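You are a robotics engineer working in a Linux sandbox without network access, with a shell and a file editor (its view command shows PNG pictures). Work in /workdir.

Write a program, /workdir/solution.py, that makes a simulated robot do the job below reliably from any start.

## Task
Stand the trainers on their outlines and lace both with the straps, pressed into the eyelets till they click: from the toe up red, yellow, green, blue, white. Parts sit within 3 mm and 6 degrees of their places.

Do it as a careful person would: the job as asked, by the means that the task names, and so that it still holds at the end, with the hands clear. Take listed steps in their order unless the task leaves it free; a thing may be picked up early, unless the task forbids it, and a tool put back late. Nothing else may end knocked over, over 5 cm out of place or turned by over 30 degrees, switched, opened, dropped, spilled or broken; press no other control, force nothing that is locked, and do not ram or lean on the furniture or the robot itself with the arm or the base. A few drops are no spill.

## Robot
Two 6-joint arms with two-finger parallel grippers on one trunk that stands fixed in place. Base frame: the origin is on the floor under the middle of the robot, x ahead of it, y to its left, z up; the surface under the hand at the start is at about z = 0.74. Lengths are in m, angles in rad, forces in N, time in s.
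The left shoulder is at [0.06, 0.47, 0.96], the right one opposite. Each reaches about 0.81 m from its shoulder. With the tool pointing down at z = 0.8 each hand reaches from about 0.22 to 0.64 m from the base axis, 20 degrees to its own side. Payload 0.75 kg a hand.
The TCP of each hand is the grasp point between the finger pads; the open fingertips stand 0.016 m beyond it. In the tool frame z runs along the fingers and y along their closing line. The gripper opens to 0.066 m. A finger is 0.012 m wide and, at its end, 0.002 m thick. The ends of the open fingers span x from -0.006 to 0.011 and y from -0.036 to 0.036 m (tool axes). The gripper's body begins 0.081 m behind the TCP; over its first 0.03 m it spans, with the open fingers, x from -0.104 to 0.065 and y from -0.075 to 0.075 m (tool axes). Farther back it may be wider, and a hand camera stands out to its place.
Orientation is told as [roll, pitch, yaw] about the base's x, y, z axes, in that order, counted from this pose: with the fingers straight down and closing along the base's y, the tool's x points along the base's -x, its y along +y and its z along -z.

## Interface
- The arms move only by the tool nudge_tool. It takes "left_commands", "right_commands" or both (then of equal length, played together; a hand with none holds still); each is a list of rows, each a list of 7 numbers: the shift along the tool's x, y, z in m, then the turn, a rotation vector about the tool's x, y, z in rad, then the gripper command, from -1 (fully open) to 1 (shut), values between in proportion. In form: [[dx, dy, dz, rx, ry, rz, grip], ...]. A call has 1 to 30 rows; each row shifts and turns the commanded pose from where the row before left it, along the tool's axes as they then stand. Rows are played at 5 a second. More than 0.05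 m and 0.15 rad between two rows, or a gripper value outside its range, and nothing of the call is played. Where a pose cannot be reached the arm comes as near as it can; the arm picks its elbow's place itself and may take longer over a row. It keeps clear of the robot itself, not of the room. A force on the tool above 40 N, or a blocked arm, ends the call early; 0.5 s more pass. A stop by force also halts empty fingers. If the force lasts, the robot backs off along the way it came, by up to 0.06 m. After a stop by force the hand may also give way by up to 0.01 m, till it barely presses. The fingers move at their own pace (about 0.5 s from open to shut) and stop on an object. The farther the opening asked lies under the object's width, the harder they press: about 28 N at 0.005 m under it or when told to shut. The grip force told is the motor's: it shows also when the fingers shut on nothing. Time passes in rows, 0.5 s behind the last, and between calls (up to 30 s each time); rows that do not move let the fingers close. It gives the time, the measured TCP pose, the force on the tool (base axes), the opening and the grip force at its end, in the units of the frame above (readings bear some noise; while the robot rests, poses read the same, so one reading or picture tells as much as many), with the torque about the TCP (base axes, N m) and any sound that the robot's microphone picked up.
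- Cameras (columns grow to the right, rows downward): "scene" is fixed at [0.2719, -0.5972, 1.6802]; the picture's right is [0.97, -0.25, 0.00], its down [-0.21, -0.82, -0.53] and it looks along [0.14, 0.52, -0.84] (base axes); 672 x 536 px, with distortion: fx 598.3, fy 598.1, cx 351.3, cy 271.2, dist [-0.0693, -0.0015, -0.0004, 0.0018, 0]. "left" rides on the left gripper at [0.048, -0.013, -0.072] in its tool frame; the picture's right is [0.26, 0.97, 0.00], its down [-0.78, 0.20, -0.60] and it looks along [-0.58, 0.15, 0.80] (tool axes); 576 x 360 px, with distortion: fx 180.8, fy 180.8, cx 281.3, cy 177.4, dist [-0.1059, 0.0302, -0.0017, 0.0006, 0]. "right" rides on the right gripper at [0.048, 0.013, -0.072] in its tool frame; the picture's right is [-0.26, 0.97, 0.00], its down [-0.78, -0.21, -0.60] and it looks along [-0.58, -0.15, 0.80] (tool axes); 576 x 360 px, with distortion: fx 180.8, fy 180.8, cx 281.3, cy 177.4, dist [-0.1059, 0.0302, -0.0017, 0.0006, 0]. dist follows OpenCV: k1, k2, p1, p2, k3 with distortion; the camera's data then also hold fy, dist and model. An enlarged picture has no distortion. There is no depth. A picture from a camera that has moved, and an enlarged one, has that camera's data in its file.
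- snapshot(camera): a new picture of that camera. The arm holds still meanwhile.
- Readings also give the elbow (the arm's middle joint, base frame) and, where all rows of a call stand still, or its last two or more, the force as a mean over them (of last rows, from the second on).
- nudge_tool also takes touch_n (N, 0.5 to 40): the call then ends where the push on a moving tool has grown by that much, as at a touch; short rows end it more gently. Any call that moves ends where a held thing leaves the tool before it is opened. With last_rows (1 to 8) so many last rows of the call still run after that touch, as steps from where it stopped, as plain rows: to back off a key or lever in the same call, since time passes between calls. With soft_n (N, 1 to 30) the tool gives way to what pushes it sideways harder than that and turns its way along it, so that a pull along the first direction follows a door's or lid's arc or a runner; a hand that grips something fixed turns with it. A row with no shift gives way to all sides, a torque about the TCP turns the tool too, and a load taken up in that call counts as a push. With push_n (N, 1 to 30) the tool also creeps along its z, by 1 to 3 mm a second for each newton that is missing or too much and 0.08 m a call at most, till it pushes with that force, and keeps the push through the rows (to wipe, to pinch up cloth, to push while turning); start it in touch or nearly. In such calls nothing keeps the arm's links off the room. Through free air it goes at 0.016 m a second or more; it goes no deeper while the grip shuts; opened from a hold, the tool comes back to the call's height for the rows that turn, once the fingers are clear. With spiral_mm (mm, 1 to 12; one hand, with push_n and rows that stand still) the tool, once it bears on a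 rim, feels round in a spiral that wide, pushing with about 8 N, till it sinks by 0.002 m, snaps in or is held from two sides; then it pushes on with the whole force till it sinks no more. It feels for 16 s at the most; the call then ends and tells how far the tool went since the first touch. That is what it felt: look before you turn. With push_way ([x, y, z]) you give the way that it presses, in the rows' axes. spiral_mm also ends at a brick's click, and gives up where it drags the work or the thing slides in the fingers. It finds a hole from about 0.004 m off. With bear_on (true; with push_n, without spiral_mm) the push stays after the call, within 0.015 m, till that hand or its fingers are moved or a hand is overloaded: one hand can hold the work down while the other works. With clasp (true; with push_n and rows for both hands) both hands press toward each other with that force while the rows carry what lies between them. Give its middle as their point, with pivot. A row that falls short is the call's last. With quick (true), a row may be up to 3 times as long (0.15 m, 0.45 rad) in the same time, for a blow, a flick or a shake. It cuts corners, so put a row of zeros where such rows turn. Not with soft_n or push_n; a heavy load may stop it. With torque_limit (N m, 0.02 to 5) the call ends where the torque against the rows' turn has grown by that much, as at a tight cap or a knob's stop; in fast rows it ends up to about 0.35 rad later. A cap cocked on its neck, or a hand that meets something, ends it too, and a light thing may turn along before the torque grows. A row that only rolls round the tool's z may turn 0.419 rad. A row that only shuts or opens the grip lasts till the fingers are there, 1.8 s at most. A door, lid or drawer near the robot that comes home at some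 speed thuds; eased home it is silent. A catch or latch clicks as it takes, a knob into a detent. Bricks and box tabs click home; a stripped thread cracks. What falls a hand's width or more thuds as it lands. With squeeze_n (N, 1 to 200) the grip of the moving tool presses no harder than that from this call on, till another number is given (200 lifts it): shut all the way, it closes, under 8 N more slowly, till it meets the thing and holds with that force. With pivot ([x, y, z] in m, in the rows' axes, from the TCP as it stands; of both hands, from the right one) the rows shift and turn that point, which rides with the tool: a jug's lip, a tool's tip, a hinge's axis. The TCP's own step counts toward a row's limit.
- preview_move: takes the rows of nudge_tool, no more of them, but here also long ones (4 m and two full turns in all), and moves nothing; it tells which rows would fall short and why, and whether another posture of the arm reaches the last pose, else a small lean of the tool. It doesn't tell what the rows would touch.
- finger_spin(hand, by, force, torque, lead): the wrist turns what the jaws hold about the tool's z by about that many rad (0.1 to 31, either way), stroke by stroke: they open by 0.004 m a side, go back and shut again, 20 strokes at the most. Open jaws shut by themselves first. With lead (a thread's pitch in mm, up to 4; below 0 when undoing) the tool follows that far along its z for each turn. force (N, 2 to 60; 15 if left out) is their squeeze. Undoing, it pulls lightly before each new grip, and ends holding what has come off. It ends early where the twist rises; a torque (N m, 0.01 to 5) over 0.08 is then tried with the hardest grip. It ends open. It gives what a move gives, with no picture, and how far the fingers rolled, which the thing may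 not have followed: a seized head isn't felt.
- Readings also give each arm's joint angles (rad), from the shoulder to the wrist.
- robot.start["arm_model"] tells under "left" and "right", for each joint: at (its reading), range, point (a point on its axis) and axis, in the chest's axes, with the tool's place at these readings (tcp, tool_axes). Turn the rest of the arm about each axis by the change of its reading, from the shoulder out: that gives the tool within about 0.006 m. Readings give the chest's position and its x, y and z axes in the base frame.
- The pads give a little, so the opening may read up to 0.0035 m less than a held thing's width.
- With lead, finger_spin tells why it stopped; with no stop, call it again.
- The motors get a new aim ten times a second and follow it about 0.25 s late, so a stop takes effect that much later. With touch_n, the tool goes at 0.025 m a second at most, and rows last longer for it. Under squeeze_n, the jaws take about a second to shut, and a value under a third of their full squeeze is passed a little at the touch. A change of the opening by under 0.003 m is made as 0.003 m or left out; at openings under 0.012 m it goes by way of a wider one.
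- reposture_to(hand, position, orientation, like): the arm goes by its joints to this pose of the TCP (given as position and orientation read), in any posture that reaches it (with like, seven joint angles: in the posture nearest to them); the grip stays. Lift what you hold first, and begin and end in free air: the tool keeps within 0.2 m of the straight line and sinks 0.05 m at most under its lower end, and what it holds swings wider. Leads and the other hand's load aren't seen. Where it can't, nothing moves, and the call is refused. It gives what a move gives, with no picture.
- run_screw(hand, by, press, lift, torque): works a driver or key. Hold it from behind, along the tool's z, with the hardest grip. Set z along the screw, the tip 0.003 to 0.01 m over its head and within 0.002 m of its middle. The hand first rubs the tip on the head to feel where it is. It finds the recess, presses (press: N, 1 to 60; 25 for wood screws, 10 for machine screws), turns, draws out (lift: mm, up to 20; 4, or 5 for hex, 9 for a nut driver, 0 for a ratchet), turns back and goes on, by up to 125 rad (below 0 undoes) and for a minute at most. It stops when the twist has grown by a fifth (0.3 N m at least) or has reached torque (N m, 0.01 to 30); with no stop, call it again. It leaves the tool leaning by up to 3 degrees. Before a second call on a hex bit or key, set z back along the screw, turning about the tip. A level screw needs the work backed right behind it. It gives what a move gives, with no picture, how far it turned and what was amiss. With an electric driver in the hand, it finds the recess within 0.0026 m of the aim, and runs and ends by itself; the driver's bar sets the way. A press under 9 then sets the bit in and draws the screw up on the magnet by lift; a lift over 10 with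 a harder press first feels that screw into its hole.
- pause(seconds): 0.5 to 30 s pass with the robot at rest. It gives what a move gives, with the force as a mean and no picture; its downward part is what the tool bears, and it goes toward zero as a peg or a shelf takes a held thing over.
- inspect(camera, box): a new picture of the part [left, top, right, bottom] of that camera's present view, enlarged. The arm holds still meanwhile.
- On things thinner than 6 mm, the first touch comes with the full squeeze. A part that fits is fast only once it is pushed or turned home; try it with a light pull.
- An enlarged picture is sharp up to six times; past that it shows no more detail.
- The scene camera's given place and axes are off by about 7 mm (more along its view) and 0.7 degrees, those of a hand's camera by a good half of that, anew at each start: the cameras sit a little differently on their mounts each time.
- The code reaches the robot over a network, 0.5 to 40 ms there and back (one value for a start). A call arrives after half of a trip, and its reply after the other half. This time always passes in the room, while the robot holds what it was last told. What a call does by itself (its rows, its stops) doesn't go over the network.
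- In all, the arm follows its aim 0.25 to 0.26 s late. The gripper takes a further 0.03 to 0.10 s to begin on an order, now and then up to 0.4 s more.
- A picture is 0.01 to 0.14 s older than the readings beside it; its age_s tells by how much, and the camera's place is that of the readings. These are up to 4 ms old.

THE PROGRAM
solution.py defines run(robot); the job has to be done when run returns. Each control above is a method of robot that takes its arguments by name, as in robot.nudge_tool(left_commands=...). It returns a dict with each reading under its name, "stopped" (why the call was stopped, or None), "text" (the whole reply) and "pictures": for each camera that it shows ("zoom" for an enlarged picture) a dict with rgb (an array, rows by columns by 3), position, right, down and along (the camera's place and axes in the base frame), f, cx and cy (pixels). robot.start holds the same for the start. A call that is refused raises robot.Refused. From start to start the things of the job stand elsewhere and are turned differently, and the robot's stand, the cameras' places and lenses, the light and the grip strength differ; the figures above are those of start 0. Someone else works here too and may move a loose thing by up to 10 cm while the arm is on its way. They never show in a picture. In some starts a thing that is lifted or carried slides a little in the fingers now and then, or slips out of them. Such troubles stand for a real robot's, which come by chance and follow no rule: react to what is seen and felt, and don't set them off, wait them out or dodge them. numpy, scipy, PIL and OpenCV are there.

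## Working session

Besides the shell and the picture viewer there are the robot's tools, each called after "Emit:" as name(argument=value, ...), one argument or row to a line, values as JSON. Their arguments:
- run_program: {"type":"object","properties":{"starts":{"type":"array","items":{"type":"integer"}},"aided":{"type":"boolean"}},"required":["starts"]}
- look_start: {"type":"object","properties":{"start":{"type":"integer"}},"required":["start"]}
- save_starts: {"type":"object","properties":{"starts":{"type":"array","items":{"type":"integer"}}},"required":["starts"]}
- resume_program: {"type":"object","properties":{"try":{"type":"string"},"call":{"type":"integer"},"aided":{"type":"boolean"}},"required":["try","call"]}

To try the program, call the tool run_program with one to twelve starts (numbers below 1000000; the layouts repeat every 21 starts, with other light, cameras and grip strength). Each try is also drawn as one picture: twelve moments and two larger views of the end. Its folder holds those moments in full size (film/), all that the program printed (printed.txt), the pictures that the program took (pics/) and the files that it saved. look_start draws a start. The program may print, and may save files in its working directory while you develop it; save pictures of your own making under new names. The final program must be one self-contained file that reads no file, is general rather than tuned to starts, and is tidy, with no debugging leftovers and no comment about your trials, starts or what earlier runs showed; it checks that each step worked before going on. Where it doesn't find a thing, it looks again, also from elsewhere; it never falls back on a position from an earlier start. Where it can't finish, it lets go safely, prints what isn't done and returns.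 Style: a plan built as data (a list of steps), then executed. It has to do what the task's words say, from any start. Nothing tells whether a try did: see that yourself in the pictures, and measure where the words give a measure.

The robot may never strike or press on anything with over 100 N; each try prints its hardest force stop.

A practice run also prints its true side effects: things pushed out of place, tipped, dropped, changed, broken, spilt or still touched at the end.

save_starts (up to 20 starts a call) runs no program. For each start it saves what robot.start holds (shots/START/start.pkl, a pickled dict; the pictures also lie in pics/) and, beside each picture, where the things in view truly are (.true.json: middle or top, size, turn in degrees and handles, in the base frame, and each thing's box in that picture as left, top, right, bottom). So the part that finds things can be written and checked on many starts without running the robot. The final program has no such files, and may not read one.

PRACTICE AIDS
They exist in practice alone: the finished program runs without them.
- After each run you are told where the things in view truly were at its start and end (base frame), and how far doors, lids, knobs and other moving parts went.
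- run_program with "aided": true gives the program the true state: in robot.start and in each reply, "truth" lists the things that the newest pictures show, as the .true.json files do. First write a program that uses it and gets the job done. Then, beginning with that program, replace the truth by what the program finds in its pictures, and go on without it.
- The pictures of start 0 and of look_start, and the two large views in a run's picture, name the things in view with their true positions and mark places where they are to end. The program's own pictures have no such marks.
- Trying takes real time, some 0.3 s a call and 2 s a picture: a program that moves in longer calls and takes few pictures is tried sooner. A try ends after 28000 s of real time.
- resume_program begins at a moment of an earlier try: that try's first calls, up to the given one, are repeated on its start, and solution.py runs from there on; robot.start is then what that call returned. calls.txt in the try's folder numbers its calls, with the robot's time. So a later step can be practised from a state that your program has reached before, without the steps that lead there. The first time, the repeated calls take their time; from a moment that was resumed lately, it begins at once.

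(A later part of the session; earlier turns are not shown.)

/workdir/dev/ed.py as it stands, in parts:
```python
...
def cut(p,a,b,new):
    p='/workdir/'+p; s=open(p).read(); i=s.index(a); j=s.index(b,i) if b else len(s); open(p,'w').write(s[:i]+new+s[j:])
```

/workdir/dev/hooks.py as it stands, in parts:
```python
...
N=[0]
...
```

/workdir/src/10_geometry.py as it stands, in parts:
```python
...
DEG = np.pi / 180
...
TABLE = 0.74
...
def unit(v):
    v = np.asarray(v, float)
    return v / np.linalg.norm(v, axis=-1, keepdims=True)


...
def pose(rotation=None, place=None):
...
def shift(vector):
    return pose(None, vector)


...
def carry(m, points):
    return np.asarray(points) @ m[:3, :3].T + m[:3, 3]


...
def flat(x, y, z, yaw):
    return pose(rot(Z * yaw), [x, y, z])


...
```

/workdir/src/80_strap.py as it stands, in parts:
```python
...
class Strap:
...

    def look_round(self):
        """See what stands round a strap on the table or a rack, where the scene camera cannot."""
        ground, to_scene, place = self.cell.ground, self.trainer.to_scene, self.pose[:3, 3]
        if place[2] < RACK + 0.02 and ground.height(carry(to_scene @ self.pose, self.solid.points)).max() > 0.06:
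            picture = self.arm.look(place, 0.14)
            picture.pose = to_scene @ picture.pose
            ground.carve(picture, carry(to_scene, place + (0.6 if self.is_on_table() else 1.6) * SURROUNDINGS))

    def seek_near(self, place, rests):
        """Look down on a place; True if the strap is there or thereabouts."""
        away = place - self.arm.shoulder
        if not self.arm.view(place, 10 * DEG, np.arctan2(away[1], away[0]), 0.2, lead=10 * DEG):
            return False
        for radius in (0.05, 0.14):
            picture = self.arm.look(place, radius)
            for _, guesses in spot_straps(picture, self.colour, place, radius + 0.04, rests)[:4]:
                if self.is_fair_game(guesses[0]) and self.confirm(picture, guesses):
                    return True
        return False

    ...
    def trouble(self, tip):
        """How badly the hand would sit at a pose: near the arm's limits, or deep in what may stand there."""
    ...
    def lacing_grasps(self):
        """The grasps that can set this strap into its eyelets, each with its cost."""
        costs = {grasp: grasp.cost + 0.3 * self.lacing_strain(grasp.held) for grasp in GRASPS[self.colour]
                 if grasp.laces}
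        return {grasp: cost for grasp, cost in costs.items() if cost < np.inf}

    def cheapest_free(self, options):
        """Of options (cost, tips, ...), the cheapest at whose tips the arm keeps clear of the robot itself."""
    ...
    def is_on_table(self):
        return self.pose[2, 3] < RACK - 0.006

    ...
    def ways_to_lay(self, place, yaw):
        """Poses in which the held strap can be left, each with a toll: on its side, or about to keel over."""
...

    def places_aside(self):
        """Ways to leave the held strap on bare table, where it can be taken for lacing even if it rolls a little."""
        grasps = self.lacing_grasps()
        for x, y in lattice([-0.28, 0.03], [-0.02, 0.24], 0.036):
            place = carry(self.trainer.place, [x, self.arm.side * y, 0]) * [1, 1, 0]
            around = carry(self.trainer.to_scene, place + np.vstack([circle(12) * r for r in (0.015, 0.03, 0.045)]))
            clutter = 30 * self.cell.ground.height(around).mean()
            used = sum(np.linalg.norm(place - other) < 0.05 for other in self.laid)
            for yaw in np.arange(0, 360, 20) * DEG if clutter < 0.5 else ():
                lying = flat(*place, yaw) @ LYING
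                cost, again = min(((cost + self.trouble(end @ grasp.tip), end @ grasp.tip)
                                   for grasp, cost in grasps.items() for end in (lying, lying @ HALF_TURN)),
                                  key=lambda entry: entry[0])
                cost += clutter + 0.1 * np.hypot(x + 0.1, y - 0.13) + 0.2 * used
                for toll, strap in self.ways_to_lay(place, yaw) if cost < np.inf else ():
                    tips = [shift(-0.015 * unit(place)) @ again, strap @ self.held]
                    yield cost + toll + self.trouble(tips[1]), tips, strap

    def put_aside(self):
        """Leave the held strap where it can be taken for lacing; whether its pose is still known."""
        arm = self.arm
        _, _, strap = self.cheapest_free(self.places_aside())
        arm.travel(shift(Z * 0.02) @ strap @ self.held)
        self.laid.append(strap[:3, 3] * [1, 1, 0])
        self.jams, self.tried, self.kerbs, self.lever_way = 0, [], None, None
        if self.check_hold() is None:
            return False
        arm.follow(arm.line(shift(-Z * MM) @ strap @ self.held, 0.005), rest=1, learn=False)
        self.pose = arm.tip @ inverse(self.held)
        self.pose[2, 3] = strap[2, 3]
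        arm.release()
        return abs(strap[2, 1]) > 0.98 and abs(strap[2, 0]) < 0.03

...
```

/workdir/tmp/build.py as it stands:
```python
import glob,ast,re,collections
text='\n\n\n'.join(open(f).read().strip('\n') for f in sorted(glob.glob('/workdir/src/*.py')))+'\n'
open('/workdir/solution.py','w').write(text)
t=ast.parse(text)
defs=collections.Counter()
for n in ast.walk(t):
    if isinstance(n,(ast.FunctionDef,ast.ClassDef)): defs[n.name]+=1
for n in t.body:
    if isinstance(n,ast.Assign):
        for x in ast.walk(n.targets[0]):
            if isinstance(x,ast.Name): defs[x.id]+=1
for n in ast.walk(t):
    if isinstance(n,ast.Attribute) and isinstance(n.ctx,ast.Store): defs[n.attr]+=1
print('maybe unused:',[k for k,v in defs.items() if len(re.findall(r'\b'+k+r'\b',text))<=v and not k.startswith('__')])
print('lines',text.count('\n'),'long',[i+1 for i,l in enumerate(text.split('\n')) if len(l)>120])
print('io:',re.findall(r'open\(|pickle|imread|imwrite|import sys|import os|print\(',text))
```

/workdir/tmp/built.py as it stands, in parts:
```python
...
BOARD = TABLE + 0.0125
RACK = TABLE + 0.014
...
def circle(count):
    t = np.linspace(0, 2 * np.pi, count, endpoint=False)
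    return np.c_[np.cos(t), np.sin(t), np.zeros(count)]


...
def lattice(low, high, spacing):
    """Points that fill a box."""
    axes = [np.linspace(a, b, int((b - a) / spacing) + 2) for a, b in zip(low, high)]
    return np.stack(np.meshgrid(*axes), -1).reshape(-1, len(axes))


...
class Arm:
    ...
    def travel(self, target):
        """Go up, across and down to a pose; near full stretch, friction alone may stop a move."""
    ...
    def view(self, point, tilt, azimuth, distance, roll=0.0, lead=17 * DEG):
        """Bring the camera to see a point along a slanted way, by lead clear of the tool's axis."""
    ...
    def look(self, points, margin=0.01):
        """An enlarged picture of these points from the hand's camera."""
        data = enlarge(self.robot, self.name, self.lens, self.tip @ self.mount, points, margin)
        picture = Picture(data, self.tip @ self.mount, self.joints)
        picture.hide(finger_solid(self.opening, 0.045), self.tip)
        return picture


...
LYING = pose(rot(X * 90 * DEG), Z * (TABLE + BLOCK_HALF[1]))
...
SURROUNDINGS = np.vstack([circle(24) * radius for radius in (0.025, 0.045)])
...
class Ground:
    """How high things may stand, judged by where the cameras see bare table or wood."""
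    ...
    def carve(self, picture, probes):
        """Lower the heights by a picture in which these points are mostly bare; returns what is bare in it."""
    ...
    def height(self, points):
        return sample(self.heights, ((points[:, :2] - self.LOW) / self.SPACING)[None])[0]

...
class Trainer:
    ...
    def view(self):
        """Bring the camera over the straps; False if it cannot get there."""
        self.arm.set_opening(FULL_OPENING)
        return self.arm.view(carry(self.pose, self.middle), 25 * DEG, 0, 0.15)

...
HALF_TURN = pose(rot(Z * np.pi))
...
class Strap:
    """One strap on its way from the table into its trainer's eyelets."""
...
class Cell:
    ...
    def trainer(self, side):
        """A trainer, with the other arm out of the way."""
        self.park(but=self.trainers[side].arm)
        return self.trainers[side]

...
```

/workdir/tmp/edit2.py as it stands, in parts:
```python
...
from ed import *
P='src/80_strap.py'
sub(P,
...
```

```bash
cd /workdir; python3 - <<'E'
import sys; sys.path.insert(0,'dev')
from ed import *
f='src/80_strap.py'
cut(f,"    def look_round(self):","        for radius in (0.05, 0.14):",'''    def scan(self, place, radius, probes):
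        """Learn from the hand's camera what stands round a place; the probes are points that are mostly bare."""
        to_scene = self.trainer.to_scene
        picture = self.arm.look(place, radius)
        picture.pose = to_scene @ picture.pose
        self.cell.ground.carve(picture, carry(to_scene, probes))

    def look_round(self):
        """See what stands round a strap on the table or a rack, where the scene camera cannot."""
        place, points = self.pose[:3, 3], carry(self.trainer.to_scene @ self.pose, self.solid.points)
        if place[2] < RACK + 0.02 and self.cell.ground.height(points).max() > 0.06:
            self.scan(place, 0.14, place + (0.6 if self.is_on_table() else 1.6) * SURROUNDINGS)

    def hover_over(self, place):
        away = place - self.arm.shoulder
        return self.arm.view(place, 10 * DEG, np.arctan2(away[1], away[0]), 0.2, lead=10 * DEG)

    def seek_near(self, place, rests):
        """Look down on a place; True if the strap is there or thereabouts."""
        if not self.hover_over(place):
            return False
''')
cut(f,"    def places_aside(self):","        arm.travel(shift(Z * 0.02) @ strap @ self.held)",'''    def bare_places(self):
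        """Places near the board where the table has been seen bare, each with a toll."""
        for x, y in lattice([-0.28, 0.03], [-0.02, 0.24], 0.036):
            place = carry(self.trainer.place, [x, self.arm.side * y, 0]) * [1, 1, 0]
            around = carry(self.trainer.to_scene, place + np.vstack([circle(12) * r for r in (0.015, 0.03, 0.045)]))
            clutter = 30 * self.cell.ground.height(around).mean()
            used = sum(np.linalg.norm(place - other) < 0.05 for other in self.laid)
            if clutter < 0.5:
                yield place, clutter + 0.1 * np.hypot(x + 0.1, y - 0.13) + 0.2 * used

    def places_aside(self):
        """Ways to leave the held strap on bare table, where it can be taken for lacing even if it rolls a little."""
        grasps = self.lacing_grasps()
        for (place, place_toll), yaw in product(self.bare_places(), np.arange(0, 360, 20) * DEG):
            lying = flat(*place, yaw) @ LYING
            cost, again = min(((cost + self.trouble(end @ grasp.tip), end @ grasp.tip)
                               for grasp, cost in grasps.items() for end in (lying, lying @ HALF_TURN)),
                              key=lambda entry: entry[0])
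            for toll, strap in self.ways_to_lay(place, yaw) if cost < np.inf else ():
                tips = [shift(-0.015 * unit(place)) @ again, strap @ self.held]
                yield cost + place_toll + toll + self.trouble(tips[1]), tips, strap

    def put_aside(self):
        """Leave the held strap where it can be taken for lacing; whether its pose is still known."""
        arm = self.arm
        middle = carry(self.trainer.place, [-0.16, arm.side * 0.12, TABLE - BOARD])
        if len(list(self.bare_places())) < 34 and self.hover_over(middle):
            self.scan(middle, 0.17, middle + 1.6 * SURROUNDINGS)
        _, _, strap = self.cheapest_free(self.places_aside())
''')
E
grep -n "import" src/10_geometry.py; sed -n 70,100p dev/tracer.py; sed -n 100,135p src/80_strap.py; cat dev/ed.py
```

```text
7:from copy import copy
8:from itertools import takewhile
10:import cv2
11:import numpy as np
12:from scipy.interpolate import CubicSpline
13:from scipy.optimize import least_squares
14:from scipy.spatial.transform import Rotation
    wrap(S.Strap,'track',lambda r,s:f'{r} {show(s,"track")} '+six(S,s.pose@last["g"].tip,s.arm.tip))
    def hold(r,s,*a,**k):
        last['h']=f'{r is not None} w{s.arm.opening*1e3:.1f} {show(s,"hold")} '+six(S,S.inverse(last["g"].held),S.inverse(s.held))
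        if 'also' not in k: return last['h']
    wrap(S.Strap,'check_hold',hold)
    wrap(S.Arm,'is_free',lambda r,a,t,*x:None if r else f'False {where(S,t)}')
    wrap(S.Arm,'ease',lambda r,a,w,s:f'{w[2]*1e3:.0f} -> {r*1e3:.1f}' if abs(w[2])>1.5*(abs(w[0])+abs(w[1])) else None)
    for n in ('pinch','lift','lever','withstands_pull','drag'): wrap(S.Strap,n,lambda r,s,*g:f'{r} w{s.arm.opening*1e3:.1f}')
    wrap(S.Strap,'put_aside',lambda r,s:f'{r} {where(S,s.pose)}')
    wrap(S.Strap,'measure',lambda r,s:'None' if r is None else f'{(r[:3]*1e3).round(1)} {np.degrees(r[3:]).round(1)} {"shoe" if s.eyelets_seen else "BLIND"} '+six(S,s.trainer.place,s.trainer.pose)+' hold '+last['h'])
    for n in ('thread','press'): wrap(S.Strap,n,lambda r,s,*a:f'{r} '+six(S,s.seat,s.arm.tip@S.inverse(s.held))+f' F{s.arm.force}')
    def seated(r,s,*a):
        f=last.get('fit'); return f'{s.colour} {r} '+six(S,s.seat,f.pose)+' '+show(s,'seated')
    wrap(S.Strap,'is_seated',seated)
    wrap(S.Trainer,'way_home',lambda r,t:f'{(r[:2]*1e3).round(1)}')
    wrap(S.Cell,'mend',lambda r,c,side:f'MEND {side} done {c.trainers[side].laced}')
    wrap(S.Cell,'missing',lambda r,c,side:f'{side} {r} clicks {[t.arm.clicks for t in c.trainers.values()]}')
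        picture = self.arm.look(fit.pose[:3, 3], 0.05)
        fit = fit_resting(picture, self.colour, [fit.pose], self.disturbed)
        if fit.support < 0.6 or fit.count < 60 or not has_ends(picture, self.colour, fit.pose):
            return False
        self.pose, self.kerbs = fit.pose, Kerbs(picture, fit.pose[:3, 3])
        self.look_round()
        return True

    def scan(self, place, radius, probes):
        """Learn from the hand's camera what stands round a place; the probes are points that are mostly bare."""
        to_scene = self.trainer.to_scene
        picture = self.arm.look(place, radius)
        picture.pose = to_scene @ picture.pose
        self.cell.ground.carve(picture, carry(to_scene, probes))

    def look_round(self):
        """See what stands round a strap on the table or a rack, where the scene camera cannot."""
        place, points = self.pose[:3, 3], carry(self.trainer.to_scene @ self.pose, self.solid.points)
        if place[2] < RACK + 0.02 and self.cell.ground.height(points).max() > 0.06:
            self.scan(place, 0.14, place + (0.6 if self.is_on_table() else 1.6) * SURROUNDINGS)

    def hover_over(self, place):
        away = place - self.arm.shoulder
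        return self.arm.view(place, 10 * DEG, np.arctan2(away[1], away[0]), 0.2, lead=10 * DEG)

    def seek_near(self, place, rests):
        """Look down on a place; True if the strap is there or thereabouts."""
        if not self.hover_over(place):
            return False
        for radius in (0.05, 0.14):
            picture = self.arm.look(place, radius)
            for _, guesses in spot_straps(picture, self.colour, place, radius + 0.04, rests)[:4]:
                if self.is_fair_game(guesses[0]) and self.confirm(picture, guesses):
                    return True
        return False

def sub(p,*pairs):
    p='/workdir/'+p; s=open(p).read()
    for a,b in pairs:
        assert s.count(a)==1,(p,a,s.count(a)); s=s.replace(a,b)
    open(p,'w').write(s)
def cut(p,a,b,new):
    p='/workdir/'+p; s=open(p).read(); i=s.index(a); j=s.index(b,i) if b else len(s); open(p,'w').write(s[:i]+new+s[j:])
```

```bash
cd /workdir; sed -i 's/^from itertools import takewhile/from itertools import product, takewhile/' src/10_geometry.py
cat >> dev/tracer.py <<'E'
    scan=S.Strap.scan
    def scan2(s,place,radius,probes):
        n=len(list(s.bare_places())); carve=S.Ground.carve
        def cv(g,p,pr):
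            b=carve(g,p,pr); im=p.rgb[...,::-1].copy(); im[b==0]//=2; im[...,2][b==0]+=60; N[0]+=1; cv2.imwrite(f'o{N[0]:03d}_scan{radius*100:.0f}.jpg',im); return b
        S.Ground.carve=cv
        try: scan(s,place,radius,probes)
        finally: S.Ground.carve=carve
        print('   SCAN',radius,s.arm.name,'bare places',n,'->',len(list(s.bare_places())))
    S.Strap.scan=scan2
E
python3 tmp/build.py; cp solution.py tmp/solution_v2.py
cat > solution.py <<'E'
import sys; sys.path.insert(0,'/workdir/dev'); import e6
def run(robot): e6.run(robot,13)
E
python3 -c "
import sys; sys.path.insert(0,'dev'); import e6; print(len(e6.S.PLAN))"
```

```text
maybe unused: []
lines 2160 long []
io: ['print(', 'print(', 'print(']
19
```

Emit:
run_program(
  starts=[98,150,1010,143,97,32,101,58,63],
  aided=true,
)

```text
start 98: the program ran to its end; ended at 717 s after 686 calls; force stops 9, the hardest at 40 N; side effects: none; picture: runs/083_start98/film.png
truly, at the start (base frame, m): washed left trainer middle [0.558, -0.249, 0.801], turned 88.0 degrees; washed right trainer middle [0.586, 0.19, 0.801], turned 91.0 degrees; red lace strap middle [0.525, -0.363, 0.757], turned -90.0 degrees; yellow lace strap middle [0.605, -0.363, 0.757], turned -90.0 degrees; green lace strap middle [0.487, -0.361, 0.758], turned 119.0 degrees; blue lace strap middle [0.69, -0.392, 0.744], turned 66.0 degrees; white lace strap middle [0.334, -0.233, 0.744], turned 56.0 degrees; red lace strap middle [0.64, 0.316, 0.744], turned -55.0 degrees; yellow lace strap middle [0.268, 0.18, 0.744], turned 51.0 degrees; green lace strap middle [0.634, 0.395, 0.744], turned 1.0 degrees; blue lace strap middle [0.332, 0.034, 0.744], turned -90.0 degrees; white lace strap middle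 [0.525, 0.303, 0.757], turned -90.0 degrees; tongue of the washed left trainer middle [0.56, -0.252, 0.828], turned to -0.0 degrees (shut 0.0, open 50.0); tongue of the washed right trainer middle [0.588, 0.191, 0.828], turned to -0.0 degrees (shut 0.0, open 50.0); pleated air filter middle [0.435, -0.53, 0.75], turned -90.0 degrees; blue foam bottle middle [0.53, 0.415, 0.793], turned -90.0 degrees
truly, at the end (base frame, m): washed left trainer middle [0.558, -0.099, 0.813], turned 90.0 degrees; washed right trainer middle [0.561, 0.038, 0.813], turned 90.0 degrees; red lace strap middle [0.524, -0.1, 0.836], turned -92.0 degrees; yellow lace strap middle [0.54, -0.101, 0.845], turned -92.0 degrees; green lace strap middle [0.556, -0.101, 0.854], turned -89.0 degrees; blue lace strap middle [0.69, -0.392, 0.744], turned 66.0 degrees; white lace strap middle [0.334, -0.233, 0.744], turned 56.0 degrees; red lace strap middle [0.527, 0.039, 0.836], turned 91.0 degrees; yellow lace strap middle [0.543, 0.039, 0.845], turned 91.0 degrees; green lace strap middle [0.559, 0.04, 0.854], turned 91.0 degrees; blue lace strap middle [0.332, 0.034, 0.744], turned -90.0 degrees; white lace strap middle [0.525, 0.303, 0.757], turned -90.0 degrees
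truly, parts that move: tongue of the washed left trainer turns from 0 (shut) to 50 (open) degrees: -0 at the start, -0 to -0 on the way, -0 at the end; tongue of the washed right trainer turns from 0 (shut) to 50 (open) degrees: -0 at the start, -0 to -0 on the way, -0 at the end

start 150: the program ran to its end; ended at 573 s after 579 calls; force stops 1, the hardest at 40 N; side effects: none; picture: runs/083_start150/film.png
truly, at the start (base frame, m): washed left trainer middle [0.524, -0.239, 0.801], turned 90.0 degrees; washed right trainer middle [0.557, 0.175, 0.801], turned 89.0 degrees; red lace strap middle [0.525, -0.363, 0.757], turned -90.0 degrees; yellow lace strap middle [0.605, -0.363, 0.757], turned -90.0 degrees; green lace strap middle [0.445, -0.363, 0.757], turned -90.0 degrees; blue lace strap middle [0.754, -0.291, 0.744], turned -87.0 degrees; white lace strap middle [0.354, -0.347, 0.744], turned 105.0 degrees; red lace strap middle [0.669, 0.289, 0.744], turned 88.0 degrees; yellow lace strap middle [0.394, 0.285, 0.744], turned 110.0 degrees; green lace strap middle [0.605, 0.303, 0.757], turned -90.0 degrees; blue lace strap middle [0.323, 0.226, 0.744], turned -124.0 degrees; white lace strap middle [0.632, 0.399, 0.744], turned 156.0 degrees; tongue of the washed left trainer middle [0.525, -0.241, 0.828], turned to -0.0 degrees (shut 0.0, open 50.0); tongue of the washed right trainer middle [0.559, 0.176, 0.828], turned to -0.0 degrees (shut 0.0, open 50.0); pleated air filter middle [0.435, -0.53, 0.75], turned -90.0 degrees; cartridge cap middle [0.6, -0.457, 0.753], turned -90.0 degrees
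truly, at the end (base frame, m): washed left trainer middle [0.559, -0.098, 0.813], turned 89.0 degrees; washed right trainer middle [0.558, 0.039, 0.813], turned 90.0 degrees; red lace strap middle [0.525, -0.099, 0.836], turned 88.0 degrees; yellow lace strap middle [0.541, -0.099, 0.845], turned -91.0 degrees; green lace strap middle [0.557, -0.1, 0.854], turned 89.0 degrees; blue lace strap middle [0.754, -0.291, 0.744], turned -87.0 degrees; white lace strap middle [0.354, -0.347, 0.744], turned 105.0 degrees; red lace strap middle [0.524, 0.04, 0.836], turned 91.0 degrees; yellow lace strap middle [0.54, 0.041, 0.845], turned 91.0 degrees; green lace strap middle [0.556, 0.041, 0.854], turned -89.0 degrees; blue lace strap middle [0.323, 0.226, 0.744], turned -124.0 degrees; white lace strap middle [0.632, 0.399, 0.744], turned 156.0 degrees
truly, parts that move: tongue of the washed left trainer turns from 0 (shut) to 50 (open) degrees: -0 at the start, -0 to -0 on the way, -0 at the end; tongue of the washed right trainer turns from 0 (shut) to 50 (open) degrees: -0 at the start, -0 to -0 on the way, -0 at the end

start 1010: the program ran to its end; ended at 424 s after 420 calls; force stops 0; side effects: none; picture: runs/083_start1010/film.png
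truly, at the start (base frame, m): washed left trainer middle [0.563, -0.229, 0.801], turned 88.0 degrees; washed right trainer middle [0.571, 0.183, 0.801], turned 86.0 degrees; red lace strap middle [0.525, -0.363, 0.757], turned -90.0 degrees; yellow lace strap middle [0.305, -0.323, 0.744], turned 94.0 degrees; green lace strap middle [0.332, -0.224, 0.744], turned 4.0 degrees; blue lace strap middle [0.409, -0.352, 0.744], turned -72.0 degrees; white lace strap middle [0.33, -0.103, 0.744], turned -147.0 degrees; red lace strap middle [0.675, 0.315, 0.744], turned -158.0 degrees; yellow lace strap middle [0.355, 0.176, 0.744], turned 80.0 degrees; green lace strap middle [0.3, 0.144, 0.744], turned 111.0 degrees; white lace strap middle [0.274, 0.024, 0.744], turned -78.0 degrees; tongue of the washed left trainer middle [0.564, -0.231, 0.828], turned to -0.0 degrees (shut 0.0, open 50.0); tongue of the washed right trainer middle [0.573, 0.184, 0.828], turned to -0.0 degrees (shut 0.0, open 50.0); pleated air filter middle [0.435, -0.53, 0.75], turned -90.0 degrees; cartridge cap middle [0.6, -0.457, 0.753], turned -90.0 degrees; filter grille middle [0.518, -0.53, 0.747], turned -90.0 degrees
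truly, at the end (base frame, m): washed left trainer middle [0.558, -0.099, 0.813], turned 90.0 degrees; washed right trainer middle [0.558, 0.038, 0.813], turned 91.0 degrees; red lace strap middle [0.524, -0.101, 0.836], turned -91.0 degrees; yellow lace strap middle [0.54, -0.101, 0.845], turned 89.0 degrees; green lace strap middle [0.556, -0.102, 0.854], turned 89.0 degrees; blue lace strap middle [0.409, -0.35, 0.744], turned -70.0 degrees; white lace strap middle [0.33, -0.103, 0.744], turned -147.0 degrees; red lace strap middle [0.524, 0.04, 0.836], turned 91.0 degrees; yellow lace strap middle [0.54, 0.04, 0.845], turned 91.0 degrees; green lace strap middle [0.556, 0.041, 0.854], turned 91.0 degrees; blue lace strap middle [0.621, 0.392, 0.744], turned 143.0 degrees; white lace strap middle [0.274, 0.024, 0.744], turned -78.0 degrees
truly, parts that move: tongue of the washed left trainer turns from 0 (shut) to 50 (open) degrees: -0 at the start, -0 to -0 on the way, -0 at the end; tongue of the washed right trainer turns from 0 (shut) to 50 (open) degrees: -0 at the start, -0 to -0 on the way, -0 at the end

start 143: the program ran to its end; ended at 403 s after 368 calls; force stops 13, the hardest at 40 N; side effects: none; picture: runs/083_start143/film.png
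truly, at the start (base frame, m): washed left trainer middle [0.58, -0.241, 0.801], turned 89.0 degrees; washed right trainer middle [0.556, 0.181, 0.801], turned 91.0 degrees; red lace strap middle [0.337, -0.104, 0.744], turned 40.0 degrees; yellow lace strap middle [0.649, -0.339, 0.744], turned 59.0 degrees; green lace strap middle [0.439, -0.339, 0.757], turned 20.0 degrees; blue lace strap middle [0.565, -0.363, 0.757], turned -90.0 degrees; white lace strap middle [0.294, -0.277, 0.744], turned 144.0 degrees; red lace strap middle [0.321, 0.269, 0.744], turned -137.0 degrees; yellow lace strap middle [0.582, 0.427, 0.744], turned 94.0 degrees; green lace strap middle [0.605, 0.303, 0.757], turned -90.0 degrees; blue lace strap middle [0.324, 0.128, 0.744], turned 52.0 degrees; tongue of the washed right trainer middle [0.557, 0.182, 0.828], turned to -0.0 degrees (shut 0.0, open 50.0); tongue of the washed left trainer middle [0.581, -0.243, 0.828], turned to -0.0 degrees (shut 0.0, open 50.0)
truly, at the end (base frame, m): washed left trainer middle [0.562, -0.098, 0.813], turned 90.0 degrees; washed right trainer middle [0.56, 0.037, 0.813], turned 90.0 degrees; red lace strap middle [0.528, -0.1, 0.836], turned 88.0 degrees; yellow lace strap middle [0.544, -0.1, 0.845], turned 88.0 degrees; green lace strap middle [0.443, -0.347, 0.758], turned 13.0 degrees; blue lace strap middle [0.565, -0.363, 0.757], turned -90.0 degrees; white lace strap middle [0.294, -0.277, 0.744], turned 144.0 degrees; red lace strap middle [0.525, 0.039, 0.836], turned 91.0 degrees; yellow lace strap middle [0.582, 0.427, 0.744], turned 94.0 degrees; green lace strap middle [0.605, 0.303, 0.757], turned -90.0 degrees; blue lace strap middle [0.324, 0.128, 0.744], turned 52.0 degrees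; white lace strap middle [0.717, 0.291, 0.744], turned -19.0 degrees
truly, parts that move: tongue of the washed right trainer turns from 0 (shut) to 50 (open) degrees: -0 at the start, -0 to -0 on the way, -0 at the end; tongue of the washed left trainer turns from 0 (shut) to 50 (open) degrees: -0 at the start, -0 to -0 on the way, -0 at the end

start 97: the program ran to its end; ended at 549 s after 513 calls; force stops 0; side effects: none; picture: runs/083_start97/film.png
truly, at the start (base frame, m): washed left trainer middle [0.49, -0.237, 0.801], turned 92.0 degrees; washed right trainer middle [0.577, 0.185, 0.801], turned 91.0 degrees; red lace strap middle [0.71, -0.379, 0.744], turned 106.0 degrees; yellow lace strap middle [0.694, -0.251, 0.744], turned 13.0 degrees; green lace strap middle [0.445, -0.363, 0.757], turned -90.0 degrees; blue lace strap middle [0.268, -0.323, 0.744], turned 149.0 degrees; white lace strap middle [0.363, -0.42, 0.744], turned -26.0 degrees; yellow lace strap middle [0.34, 0.289, 0.744], turned -122.0 degrees; green lace strap middle [0.613, 0.414, 0.744], turned 143.0 degrees; blue lace strap middle [0.343, 0.122, 0.744], turned -135.0 degrees; white lace strap middle [0.5, 0.349, 0.755], turned -30.0 degrees; tongue of the washed left trainer middle [0.492, -0.239, 0.828], turned to -0.0 degrees (shut 0.0, open 50.0); tongue of the washed right trainer middle [0.579, 0.186, 0.828], turned to -0.0 degrees (shut 0.0, open 50.0); pleated air filter middle [0.435, -0.53, 0.75], turned -90.0 degrees; cartridge cap middle [0.6, -0.457, 0.753], turned -90.0 degrees; filter grille middle [0.518, -0.53, 0.747], turned -90.0 degrees
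truly, at the end (base frame, m): washed left trainer middle [0.558, -0.098, 0.813], turned 89.0 degrees; washed right trainer middle [0.558, 0.038, 0.813], turned 91.0 degrees; red lace strap middle [0.524, -0.098, 0.836], turned 88.0 degrees; yellow lace strap middle [0.54, -0.099, 0.845], turned 88.0 degrees; green lace strap middle [0.556, -0.1, 0.854], turned 88.0 degrees; white lace strap middle [0.363, -0.42, 0.744], turned -26.0 degrees; red lace strap middle [0.524, 0.039, 0.836], turned 91.0 degrees; yellow lace strap middle [0.54, 0.04, 0.845], turned 91.0 degrees; green lace strap middle [0.556, 0.04, 0.854], turned 92.0 degrees; blue lace strap middle [0.343, 0.122, 0.744], turned -135.0 degrees; white lace strap middle [0.5, 0.349, 0.755], turned -30.0 degrees
truly, parts that move: tongue of the washed left trainer turns from 0 (shut) to 50 (open) degrees: -0 at the start, -0 to -0 on the way, -0 at the end; tongue of the washed right trainer turns from 0 (shut) to 50 (open) degrees: -0 at the start, -0 to -0 on the way, -0 at the end

start 32: the program ran to its end; ended at 489 s after 473 calls; force stops 0; side effects: none; picture: runs/083_start32/film.png
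truly, at the start (base frame, m): washed left trainer middle [0.554, -0.228, 0.801], turned 94.0 degrees; washed right trainer middle [0.573, 0.173, 0.801], turned 90.0 degrees; red lace strap middle [0.345, -0.16, 0.744], turned 77.0 degrees; yellow lace strap middle [0.353, -0.24, 0.744], turned -59.0 degrees; green lace strap middle [0.445, -0.363, 0.757], turned -90.0 degrees; blue lace strap middle [0.699, -0.344, 0.744], turned 26.0 degrees; white lace strap middle [0.285, -0.25, 0.744], turned 90.0 degrees; red lace strap middle [0.632, 0.397, 0.744], turned -28.0 degrees; yellow lace strap middle [0.3, 0.312, 0.744], turned -1.0 degrees; green lace strap middle [0.72, 0.305, 0.744], turned 91.0 degrees; blue lace strap middle [0.247, 0.183, 0.744], turned 60.0 degrees; white lace strap middle [0.525, 0.303, 0.757], turned -90.0 degrees; tongue of the washed left trainer middle [0.555, -0.23, 0.828], turned to -0.0 degrees (shut 0.0, open 50.0); tongue of the washed right trainer middle [0.575, 0.174, 0.828], turned to -0.0 degrees (shut 0.0, open 50.0); blue foam bottle middle [0.53, 0.415, 0.793], turned -90.0 degrees; pleated air filter middle [0.435, -0.53, 0.75], turned -90.0 degrees
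truly, at the end (base frame, m): washed left trainer middle [0.559, -0.099, 0.813], turned 90.0 degrees; washed right trainer middle [0.558, 0.037, 0.813], turned 90.0 degrees; red lace strap middle [0.525, -0.1, 0.836], turned 89.0 degrees; yellow lace strap middle [0.541, -0.101, 0.845], turned 89.0 degrees; green lace strap middle [0.557, -0.101, 0.854], turned 90.0 degrees; blue lace strap middle [0.699, -0.344, 0.744], turned 26.0 degrees; white lace strap middle [0.285, -0.25, 0.744], turned 90.0 degrees; red lace strap middle [0.524, 0.038, 0.836], turned 89.0 degrees; yellow lace strap middle [0.54, 0.039, 0.845], turned 91.0 degrees; green lace strap middle [0.556, 0.039, 0.854], turned 90.0 degrees; blue lace strap middle [0.247, 0.183, 0.744], turned 60.0 degrees; white lace strap middle [0.525, 0.303, 0.757], turned -90.0 degrees
truly, parts that move: tongue of the washed left trainer turns from 0 (shut) to 50 (open) degrees: -0 at the start, -0 to -0 on the way, -0 at the end; tongue of the washed right trainer turns from 0 (shut) to 50 (open) degrees: -0 at the start, -0 to -0 on the way, -0 at the end

start 101: the program ran to its end; ended at 488 s after 464 calls; force stops 1, the hardest at 40 N; side effects: none; picture: runs/083_start101/film.png
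truly, at the start (base frame, m): washed left trainer middle [0.58, -0.241, 0.801], turned 89.0 degrees; washed right trainer middle [0.556, 0.181, 0.801], turned 91.0 degrees; red lace strap middle [0.337, -0.104, 0.744], turned 40.0 degrees; yellow lace strap middle [0.649, -0.339, 0.744], turned 59.0 degrees; green lace strap middle [0.439, -0.339, 0.757], turned 17.0 degrees; blue lace strap middle [0.565, -0.363, 0.757], turned -90.0 degrees; white lace strap middle [0.294, -0.277, 0.744], turned 144.0 degrees; red lace strap middle [0.322, 0.269, 0.744], turned -137.0 degrees; green lace strap middle [0.605, 0.303, 0.757], turned -90.0 degrees; blue lace strap middle [0.324, 0.128, 0.744], turned 52.0 degrees; tongue of the washed left trainer middle [0.581, -0.243, 0.828], turned to -0.0 degrees (shut 0.0, open 50.0); tongue of the washed right trainer middle [0.557, 0.182, 0.828], turned to -0.0 degrees (shut 0.0, open 50.0); pleated air filter middle [0.435, -0.53, 0.75], turned -90.0 degrees; cartridge cap middle [0.6, -0.457, 0.753], turned -90.0 degrees; filter grille middle [0.518, -0.53, 0.747], turned -90.0 degrees; shoe nozzle middle [0.613, -0.534, 0.774], turned -110.0 degrees
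truly, at the end (base frame, m): washed left trainer middle [0.558, -0.099, 0.813], turned 90.0 degrees; washed right trainer middle [0.559, 0.04, 0.813], turned 90.0 degrees; red lace strap middle [0.524, -0.101, 0.836], turned 88.0 degrees; yellow lace strap middle [0.54, -0.101, 0.845], turned 89.0 degrees; green lace strap middle [0.556, -0.101, 0.854], turned 89.0 degrees; blue lace strap middle [0.565, -0.363, 0.757], turned -90.0 degrees; white lace strap middle [0.294, -0.277, 0.744], turned 144.0 degrees; red lace strap middle [0.525, 0.041, 0.836], turned 91.0 degrees; yellow lace strap middle [0.541, 0.042, 0.845], turned 91.0 degrees; green lace strap middle [0.557, 0.042, 0.854], turned -90.0 degrees; blue lace strap middle [0.324, 0.128, 0.744], turned 52.0 degrees; white lace strap middle [0.717, 0.291, 0.744], turned -19.0 degrees
truly, parts that move: tongue of the washed left trainer turns from 0 (shut) to 50 (open) degrees: -0 at the start, -0 to -0 on the way, -0 at the end; tongue of the washed right trainer turns from 0 (shut) to 50 (open) degrees: -0 at the start, -0 to -0 on the way, -0 at the end

start 58: the program ran to its end; ended at 571 s after 563 calls; force stops 1, the hardest at 40 N; side effects: none; picture: runs/083_start58/film.png
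truly, at the start (base frame, m): washed left trainer middle [0.595, -0.239, 0.801], turned 94.0 degrees; washed right trainer middle [0.583, 0.176, 0.801], turned 85.0 degrees; red lace strap middle [0.28, -0.306, 0.744], turned 10.0 degrees; yellow lace strap middle [0.378, -0.243, 0.744], turned 39.0 degrees; green lace strap middle [0.445, -0.363, 0.757], turned -90.0 degrees; blue lace strap middle [0.361, -0.411, 0.744], turned -87.0 degrees; white lace strap middle [0.689, -0.345, 0.744], turned -17.0 degrees; red lace strap middle [0.302, 0.028, 0.744], turned 139.0 degrees; yellow lace strap middle [0.646, 0.35, 0.744], turned -135.0 degrees; green lace strap middle [0.605, 0.303, 0.757], turned -90.0 degrees; white lace strap middle [0.382, 0.134, 0.744], turned -102.0 degrees; tongue of the washed left trainer middle [0.597, -0.241, 0.828], turned to -0.0 degrees (shut 0.0, open 50.0); tongue of the washed right trainer middle [0.585, 0.177, 0.828], turned to -0.0 degrees (shut 0.0, open 50.0); pleated air filter middle [0.435, -0.53, 0.75], turned -90.0 degrees; cartridge cap middle [0.6, -0.457, 0.753], turned -90.0 degrees; filter grille middle [0.518, -0.53, 0.747], turned -90.0 degrees
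truly, at the end (base frame, m): washed left trainer middle [0.558, -0.1, 0.813], turned 90.0 degrees; washed right trainer middle [0.558, 0.039, 0.813], turned 90.0 degrees; red lace strap middle [0.524, -0.101, 0.836], turned -91.0 degrees; yellow lace strap middle [0.54, -0.101, 0.845], turned 88.0 degrees; green lace strap middle [0.556, -0.102, 0.854], turned 89.0 degrees; blue lace strap middle [0.361, -0.411, 0.744], turned -87.0 degrees; white lace strap middle [0.689, -0.345, 0.744], turned -17.0 degrees; red lace strap middle [0.524, 0.041, 0.836], turned 91.0 degrees; yellow lace strap middle [0.54, 0.041, 0.845], turned 91.0 degrees; green lace strap middle [0.556, 0.042, 0.854], turned -89.0 degrees; blue lace strap middle [0.628, 0.43, 0.744], turned -36.0 degrees; white lace strap middle [0.382, 0.134, 0.744], turned -102.0 degrees
truly, parts that move: tongue of the washed left trainer turns from 0 (shut) to 50 (open) degrees: -0 at the start, -0 to -0 on the way, -0 at the end; tongue of the washed right trainer turns from 0 (shut) to 50 (open) degrees: -0 at the start, -0 to -0 on the way, -0 at the end

start 63: the program ran to its end; ended at 430 s after 434 calls; force stops 2, the hardest at 40 N; side effects: none; picture: runs/083_start63/film.png
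truly, at the start (base frame, m): washed left trainer middle [0.566, -0.241, 0.801], turned 89.0 degrees; washed right trainer middle [0.59, 0.174, 0.801], turned 87.0 degrees; red lace strap middle [0.525, -0.363, 0.757], turned -90.0 degrees; yellow lace strap middle [0.605, -0.363, 0.757], turned -90.0 degrees; green lace strap middle [0.697, -0.355, 0.744], turned -44.0 degrees; blue lace strap middle [0.339, -0.15, 0.744], turned -175.0 degrees; white lace strap middle [0.356, -0.347, 0.744], turned 43.0 degrees; red lace strap middle [0.286, 0.176, 0.744], turned -124.0 degrees; yellow lace strap middle [0.735, 0.288, 0.744], turned 64.0 degrees; green lace strap middle [0.307, 0.299, 0.744], turned -9.0 degrees; blue lace strap middle [0.485, 0.303, 0.757], turned -90.0 degrees; white lace strap middle [0.386, 0.144, 0.744], turned -74.0 degrees; tongue of the washed left trainer middle [0.568, -0.243, 0.828], turned to -0.0 degrees (shut 0.0, open 50.0); tongue of the washed right trainer middle [0.592, 0.175, 0.828], turned to -0.0 degrees (shut 0.0, open 50.0); cartridge cap middle [0.6, -0.457, 0.753], turned -90.0 degrees; pleated air filter middle [0.435, -0.53, 0.75], turned -90.0 degrees
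truly, at the end (base frame, m): washed left trainer middle [0.56, -0.098, 0.813], turned 90.0 degrees; washed right trainer middle [0.559, 0.038, 0.813], turned 91.0 degrees; red lace strap middle [0.526, -0.099, 0.836], turned 89.0 degrees; yellow lace strap middle [0.542, -0.1, 0.845], turned -91.0 degrees; green lace strap middle [0.558, -0.1, 0.854], turned 89.0 degrees; blue lace strap middle [0.339, -0.15, 0.744], turned -175.0 degrees; white lace strap middle [0.356, -0.347, 0.744], turned 43.0 degrees; red lace strap middle [0.524, 0.039, 0.836], turned 91.0 degrees; yellow lace strap middle [0.54, 0.04, 0.845], turned 92.0 degrees; green lace strap middle [0.556, 0.04, 0.854], turned 91.0 degrees; blue lace strap middle [0.485, 0.303, 0.757], turned -90.0 degrees; white lace strap middle [0.386, 0.144, 0.744], turned -74.0 degrees
truly, parts that move: tongue of the washed left trainer turns from 0 (shut) to 50 (open) degrees: -0 at the start, -0 to -0 on the way, -0 at the end; tongue of the washed right trainer turns from 0 (shut) to 50 (open) degrees: -0 at the start, -0 to -0 on the way, -0 at the end
```

```bash
cd /workdir; grep -H "SCAN 0.17\|FAILED\|Error" runs/083_*/printed.txt | cut -c1-200 | sed 's/runs.083_//;s/.printed.txt//'; grep -n "checkpoint" runs/083_start143/printed.txt | tail -3; tail -50 runs/083_start143/printed.txt | cut -c1-220
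```

```text
start101:   SCAN 0.17 right bare places 19 -> 31
start101:   SCAN 0.17 right bare places 31 -> 31
start1010:   SCAN 0.17 right bare places 11 -> 31
start1010:   SCAN 0.17 right bare places 30 -> 43
start143:   SCAN 0.17 left bare places 22 -> 37
start143:363s pinch FAILED a move was stopped: stopped in row 3 (left hand): the force on the tool passed its limit at 40 N (the readings are from after the stop); the commanded p
start143:ATTEMPT FAILED a move was stopped: stopped in row 3 (left hand): the force on the tool passed its limit at 40 N (the readings are from after the stop); the commanded pose
start143:382s pinch FAILED a move was stopped: stopped in row 3 (left hand): the force on the tool passed its limit at 40 N (the readings are from after the stop); the commanded p
start143:ATTEMPT FAILED a move was stopped: stopped in row 3 (left hand): the force on the tool passed its limit at 40 N (the readings are from after the stop); the commanded pose
start143:396s pinch FAILED a move was stopped: stopped in row 2 (left hand): the force on the tool passed its limit at 40 N (the readings are from after the stop); the commanded p
start143:ATTEMPT FAILED a move was stopped: stopped in row 2 (left hand): the force on the tool passed its limit at 40 N (the readings are from after the stop); the commanded pose
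start143:STEP FAILED ('lace', 'right', 'yellow') a move was stopped: stopped in row 2 (left hand): the force on the tool passed its limit at 40 N (the readings are from after the 
start150:   SCAN 0.17 right bare places 20 -> 46
start150:   SCAN 0.17 left bare places 16 -> 29
start150:   SCAN 0.17 left bare places 29 -> 31
start150:   SCAN 0.17 right bare places 10 -> 44
start32:   SCAN 0.17 left bare places 13 -> 37
start63:   SCAN 0.17 right bare places 29 -> 40
start97:   SCAN 0.17 right bare places 27 -> 32
start97:   SCAN 0.17 right bare places 32 -> 32
start97:   SCAN 0.17 right bare places 32 -> 32
start98:   SCAN 0.17 right bare places 7 -> 27
start98:   SCAN 0.17 right bare places 27 -> 27
start98:   SCAN 0.17 left bare places 17 -> 28
start98:   SCAN 0.17 right bare places 0 -> 19
start98:   SCAN 0.17 left bare places 16 -> 32
80:== checkpoint 8 call 210 t 199.7 lace left red
117:== checkpoint 9 call 271 t 272.5 lace right red
153:== checkpoint 10 call 328 t 340.6 lace left yellow
```

```bash
cd /workdir; sed -n '153,$p' runs/083_start143/printed.txt | grep -v '^$' | cut -c1-260; ls runs/083_start143 | tail -30
```

```text
== checkpoint 10 call 328 t 340.6 lace left yellow
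345s scene_hints yellow strap of the right trainer [[(0.567), (0.415)], [(0.778), (0.125)], [(0.564), (0.464)], [(0.415), (0.318)]]
   SCAN 0.14 left bare places 37 -> 37
351s confirm True sup 0.95/156 [0.571 0.428 0.744] yaw94 up[1.   0.07 0.  ]
   grasp S-pin slant70 lean0 flip-1 askew10 trouble 1.34 kerb -50.0 jams 0
359s note left  stopped in row 2 (left hand): the force on the tool passed its limit at 40 N (the readings F [-30.3   4.7  -0.8]
360s note left  stopped in row 3 (left hand): the force on the tool passed its limit at 40 N (the readings F [17.5 -2.8  0.4]
361s note left  stopped in row 3 (left hand): the force on the tool passed its limit at 40 N (the readings F [34.3 -6.1 -4.4]
362s note left  stopped in row 2 (left hand): the force on the tool passed its limit at 40 N (the readings F [-26.8   4.9  -1.8]
363s note left  stopped in row 3 (left hand): the force on the tool passed its limit at 40 N (the readings F [26.2 -4.4 -2. ]
363s pinch FAILED a move was stopped: stopped in row 3 (left hand): the force on the tool passed its limit at 40 N (the readings are from after the stop); the commanded pose is now the measured one
ATTEMPT FAILED a move was stopped: stopped in row 3 (left hand): the force on the tool passed its limit at 40 N (the readings are from after the stop); the commanded pose is now the measured one
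370s confirm True sup 0.96/157 [0.571 0.428 0.744] yaw94 up[1.   0.07 0.  ]
   grasp S-pin slant70 lean0 flip-1 askew10 trouble 1.32 kerb -50.0 jams 0
377s note left  stopped in row 30 (left hand): the force on the tool passed its limit at 40 N (the reading F [17.3 -3.3 -2.3]
378s note left  stopped in row 3 (left hand): the force on the tool passed its limit at 40 N (the readings F [20.  -3.3  1.8]
380s note left  stopped in row 3 (left hand): the force on the tool passed its limit at 40 N (the readings F [-22.4   4.4  -3. ]
380s note left  stopped in row 2 (left hand): the force on the tool passed its limit at 40 N (the readings F [25.6 -4.6 -1.7]
382s note left  stopped in row 3 (left hand): the force on the tool passed its limit at 40 N (the readings F [18.6 -3.5  1.8]
382s pinch FAILED a move was stopped: stopped in row 3 (left hand): the force on the tool passed its limit at 40 N (the readings are from after the stop); the commanded pose is now the measured one
ATTEMPT FAILED a move was stopped: stopped in row 3 (left hand): the force on the tool passed its limit at 40 N (the readings are from after the stop); the commanded pose is now the measured one
388s confirm True sup 0.95/157 [0.571 0.428 0.744] yaw94 up[1.   0.07 0.  ]
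   grasp S-pin slant70 lean0 flip-1 askew10 trouble 1.31 kerb -50.0 jams 0
395s note left  stopped in row 30 (left hand): the force on the tool passed its limit at 40 N (the reading F [19.1 -3.  -0.4]
396s note left  stopped in row 2 (left hand): the force on the tool passed its limit at 40 N (the readings F [16.6 -1.7  1.9]
396s pinch FAILED a move was stopped: stopped in row 2 (left hand): the force on the tool passed its limit at 40 N (the readings are from after the stop); the commanded pose is now the measured one
ATTEMPT FAILED a move was stopped: stopped in row 2 (left hand): the force on the tool passed its limit at 40 N (the readings are from after the stop); the commanded pose is now the measured one
STEP FAILED ('lace', 'right', 'yellow') a move was stopped: stopped in row 2 (left hand): the force on the tool passed its limit at 40 N (the readings are from after the stop); the commanded pose is now the measured one
RSS MB 287 cpu 18.269556
o116_294s_yellow_hold94.jpg
o117_304s_yellow_hold95.jpg
o118_314s_yellow_track96.jpg
o119_315s_yellow_track97.jpg
o120_316s_yellow_track98.jpg
o121_320s_yellow_hold98.jpg
o122_328s_yellow_hold99.jpg
o123_328s_eye82_122.jpg
o124_329s_yellow_hold96.jpg
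o125_329s_eye86_146.jpg
o126_330s_yellow_hold96.jpg
o127_330s_eye87_131.jpg
o128_332s_yellow_hold85.jpg
o129_332s_eye89_97.jpg
o130_335s_yellow_hold77.jpg
o131_335s_eye80_76.jpg
o132_336s_yellow_hold78.jpg
o133_336s_eye79_86.jpg
o134_scan14.jpg
o135_351s_yellow_seek95.jpg
o136_370s_yellow_seek96.jpg
o137_388s_yellow_seek95.jpg
o138_scene.jpg
pics
printed.txt
rec.pkl
scene001.pkl
scene052.pkl
scene138.pkl
solution.py
```

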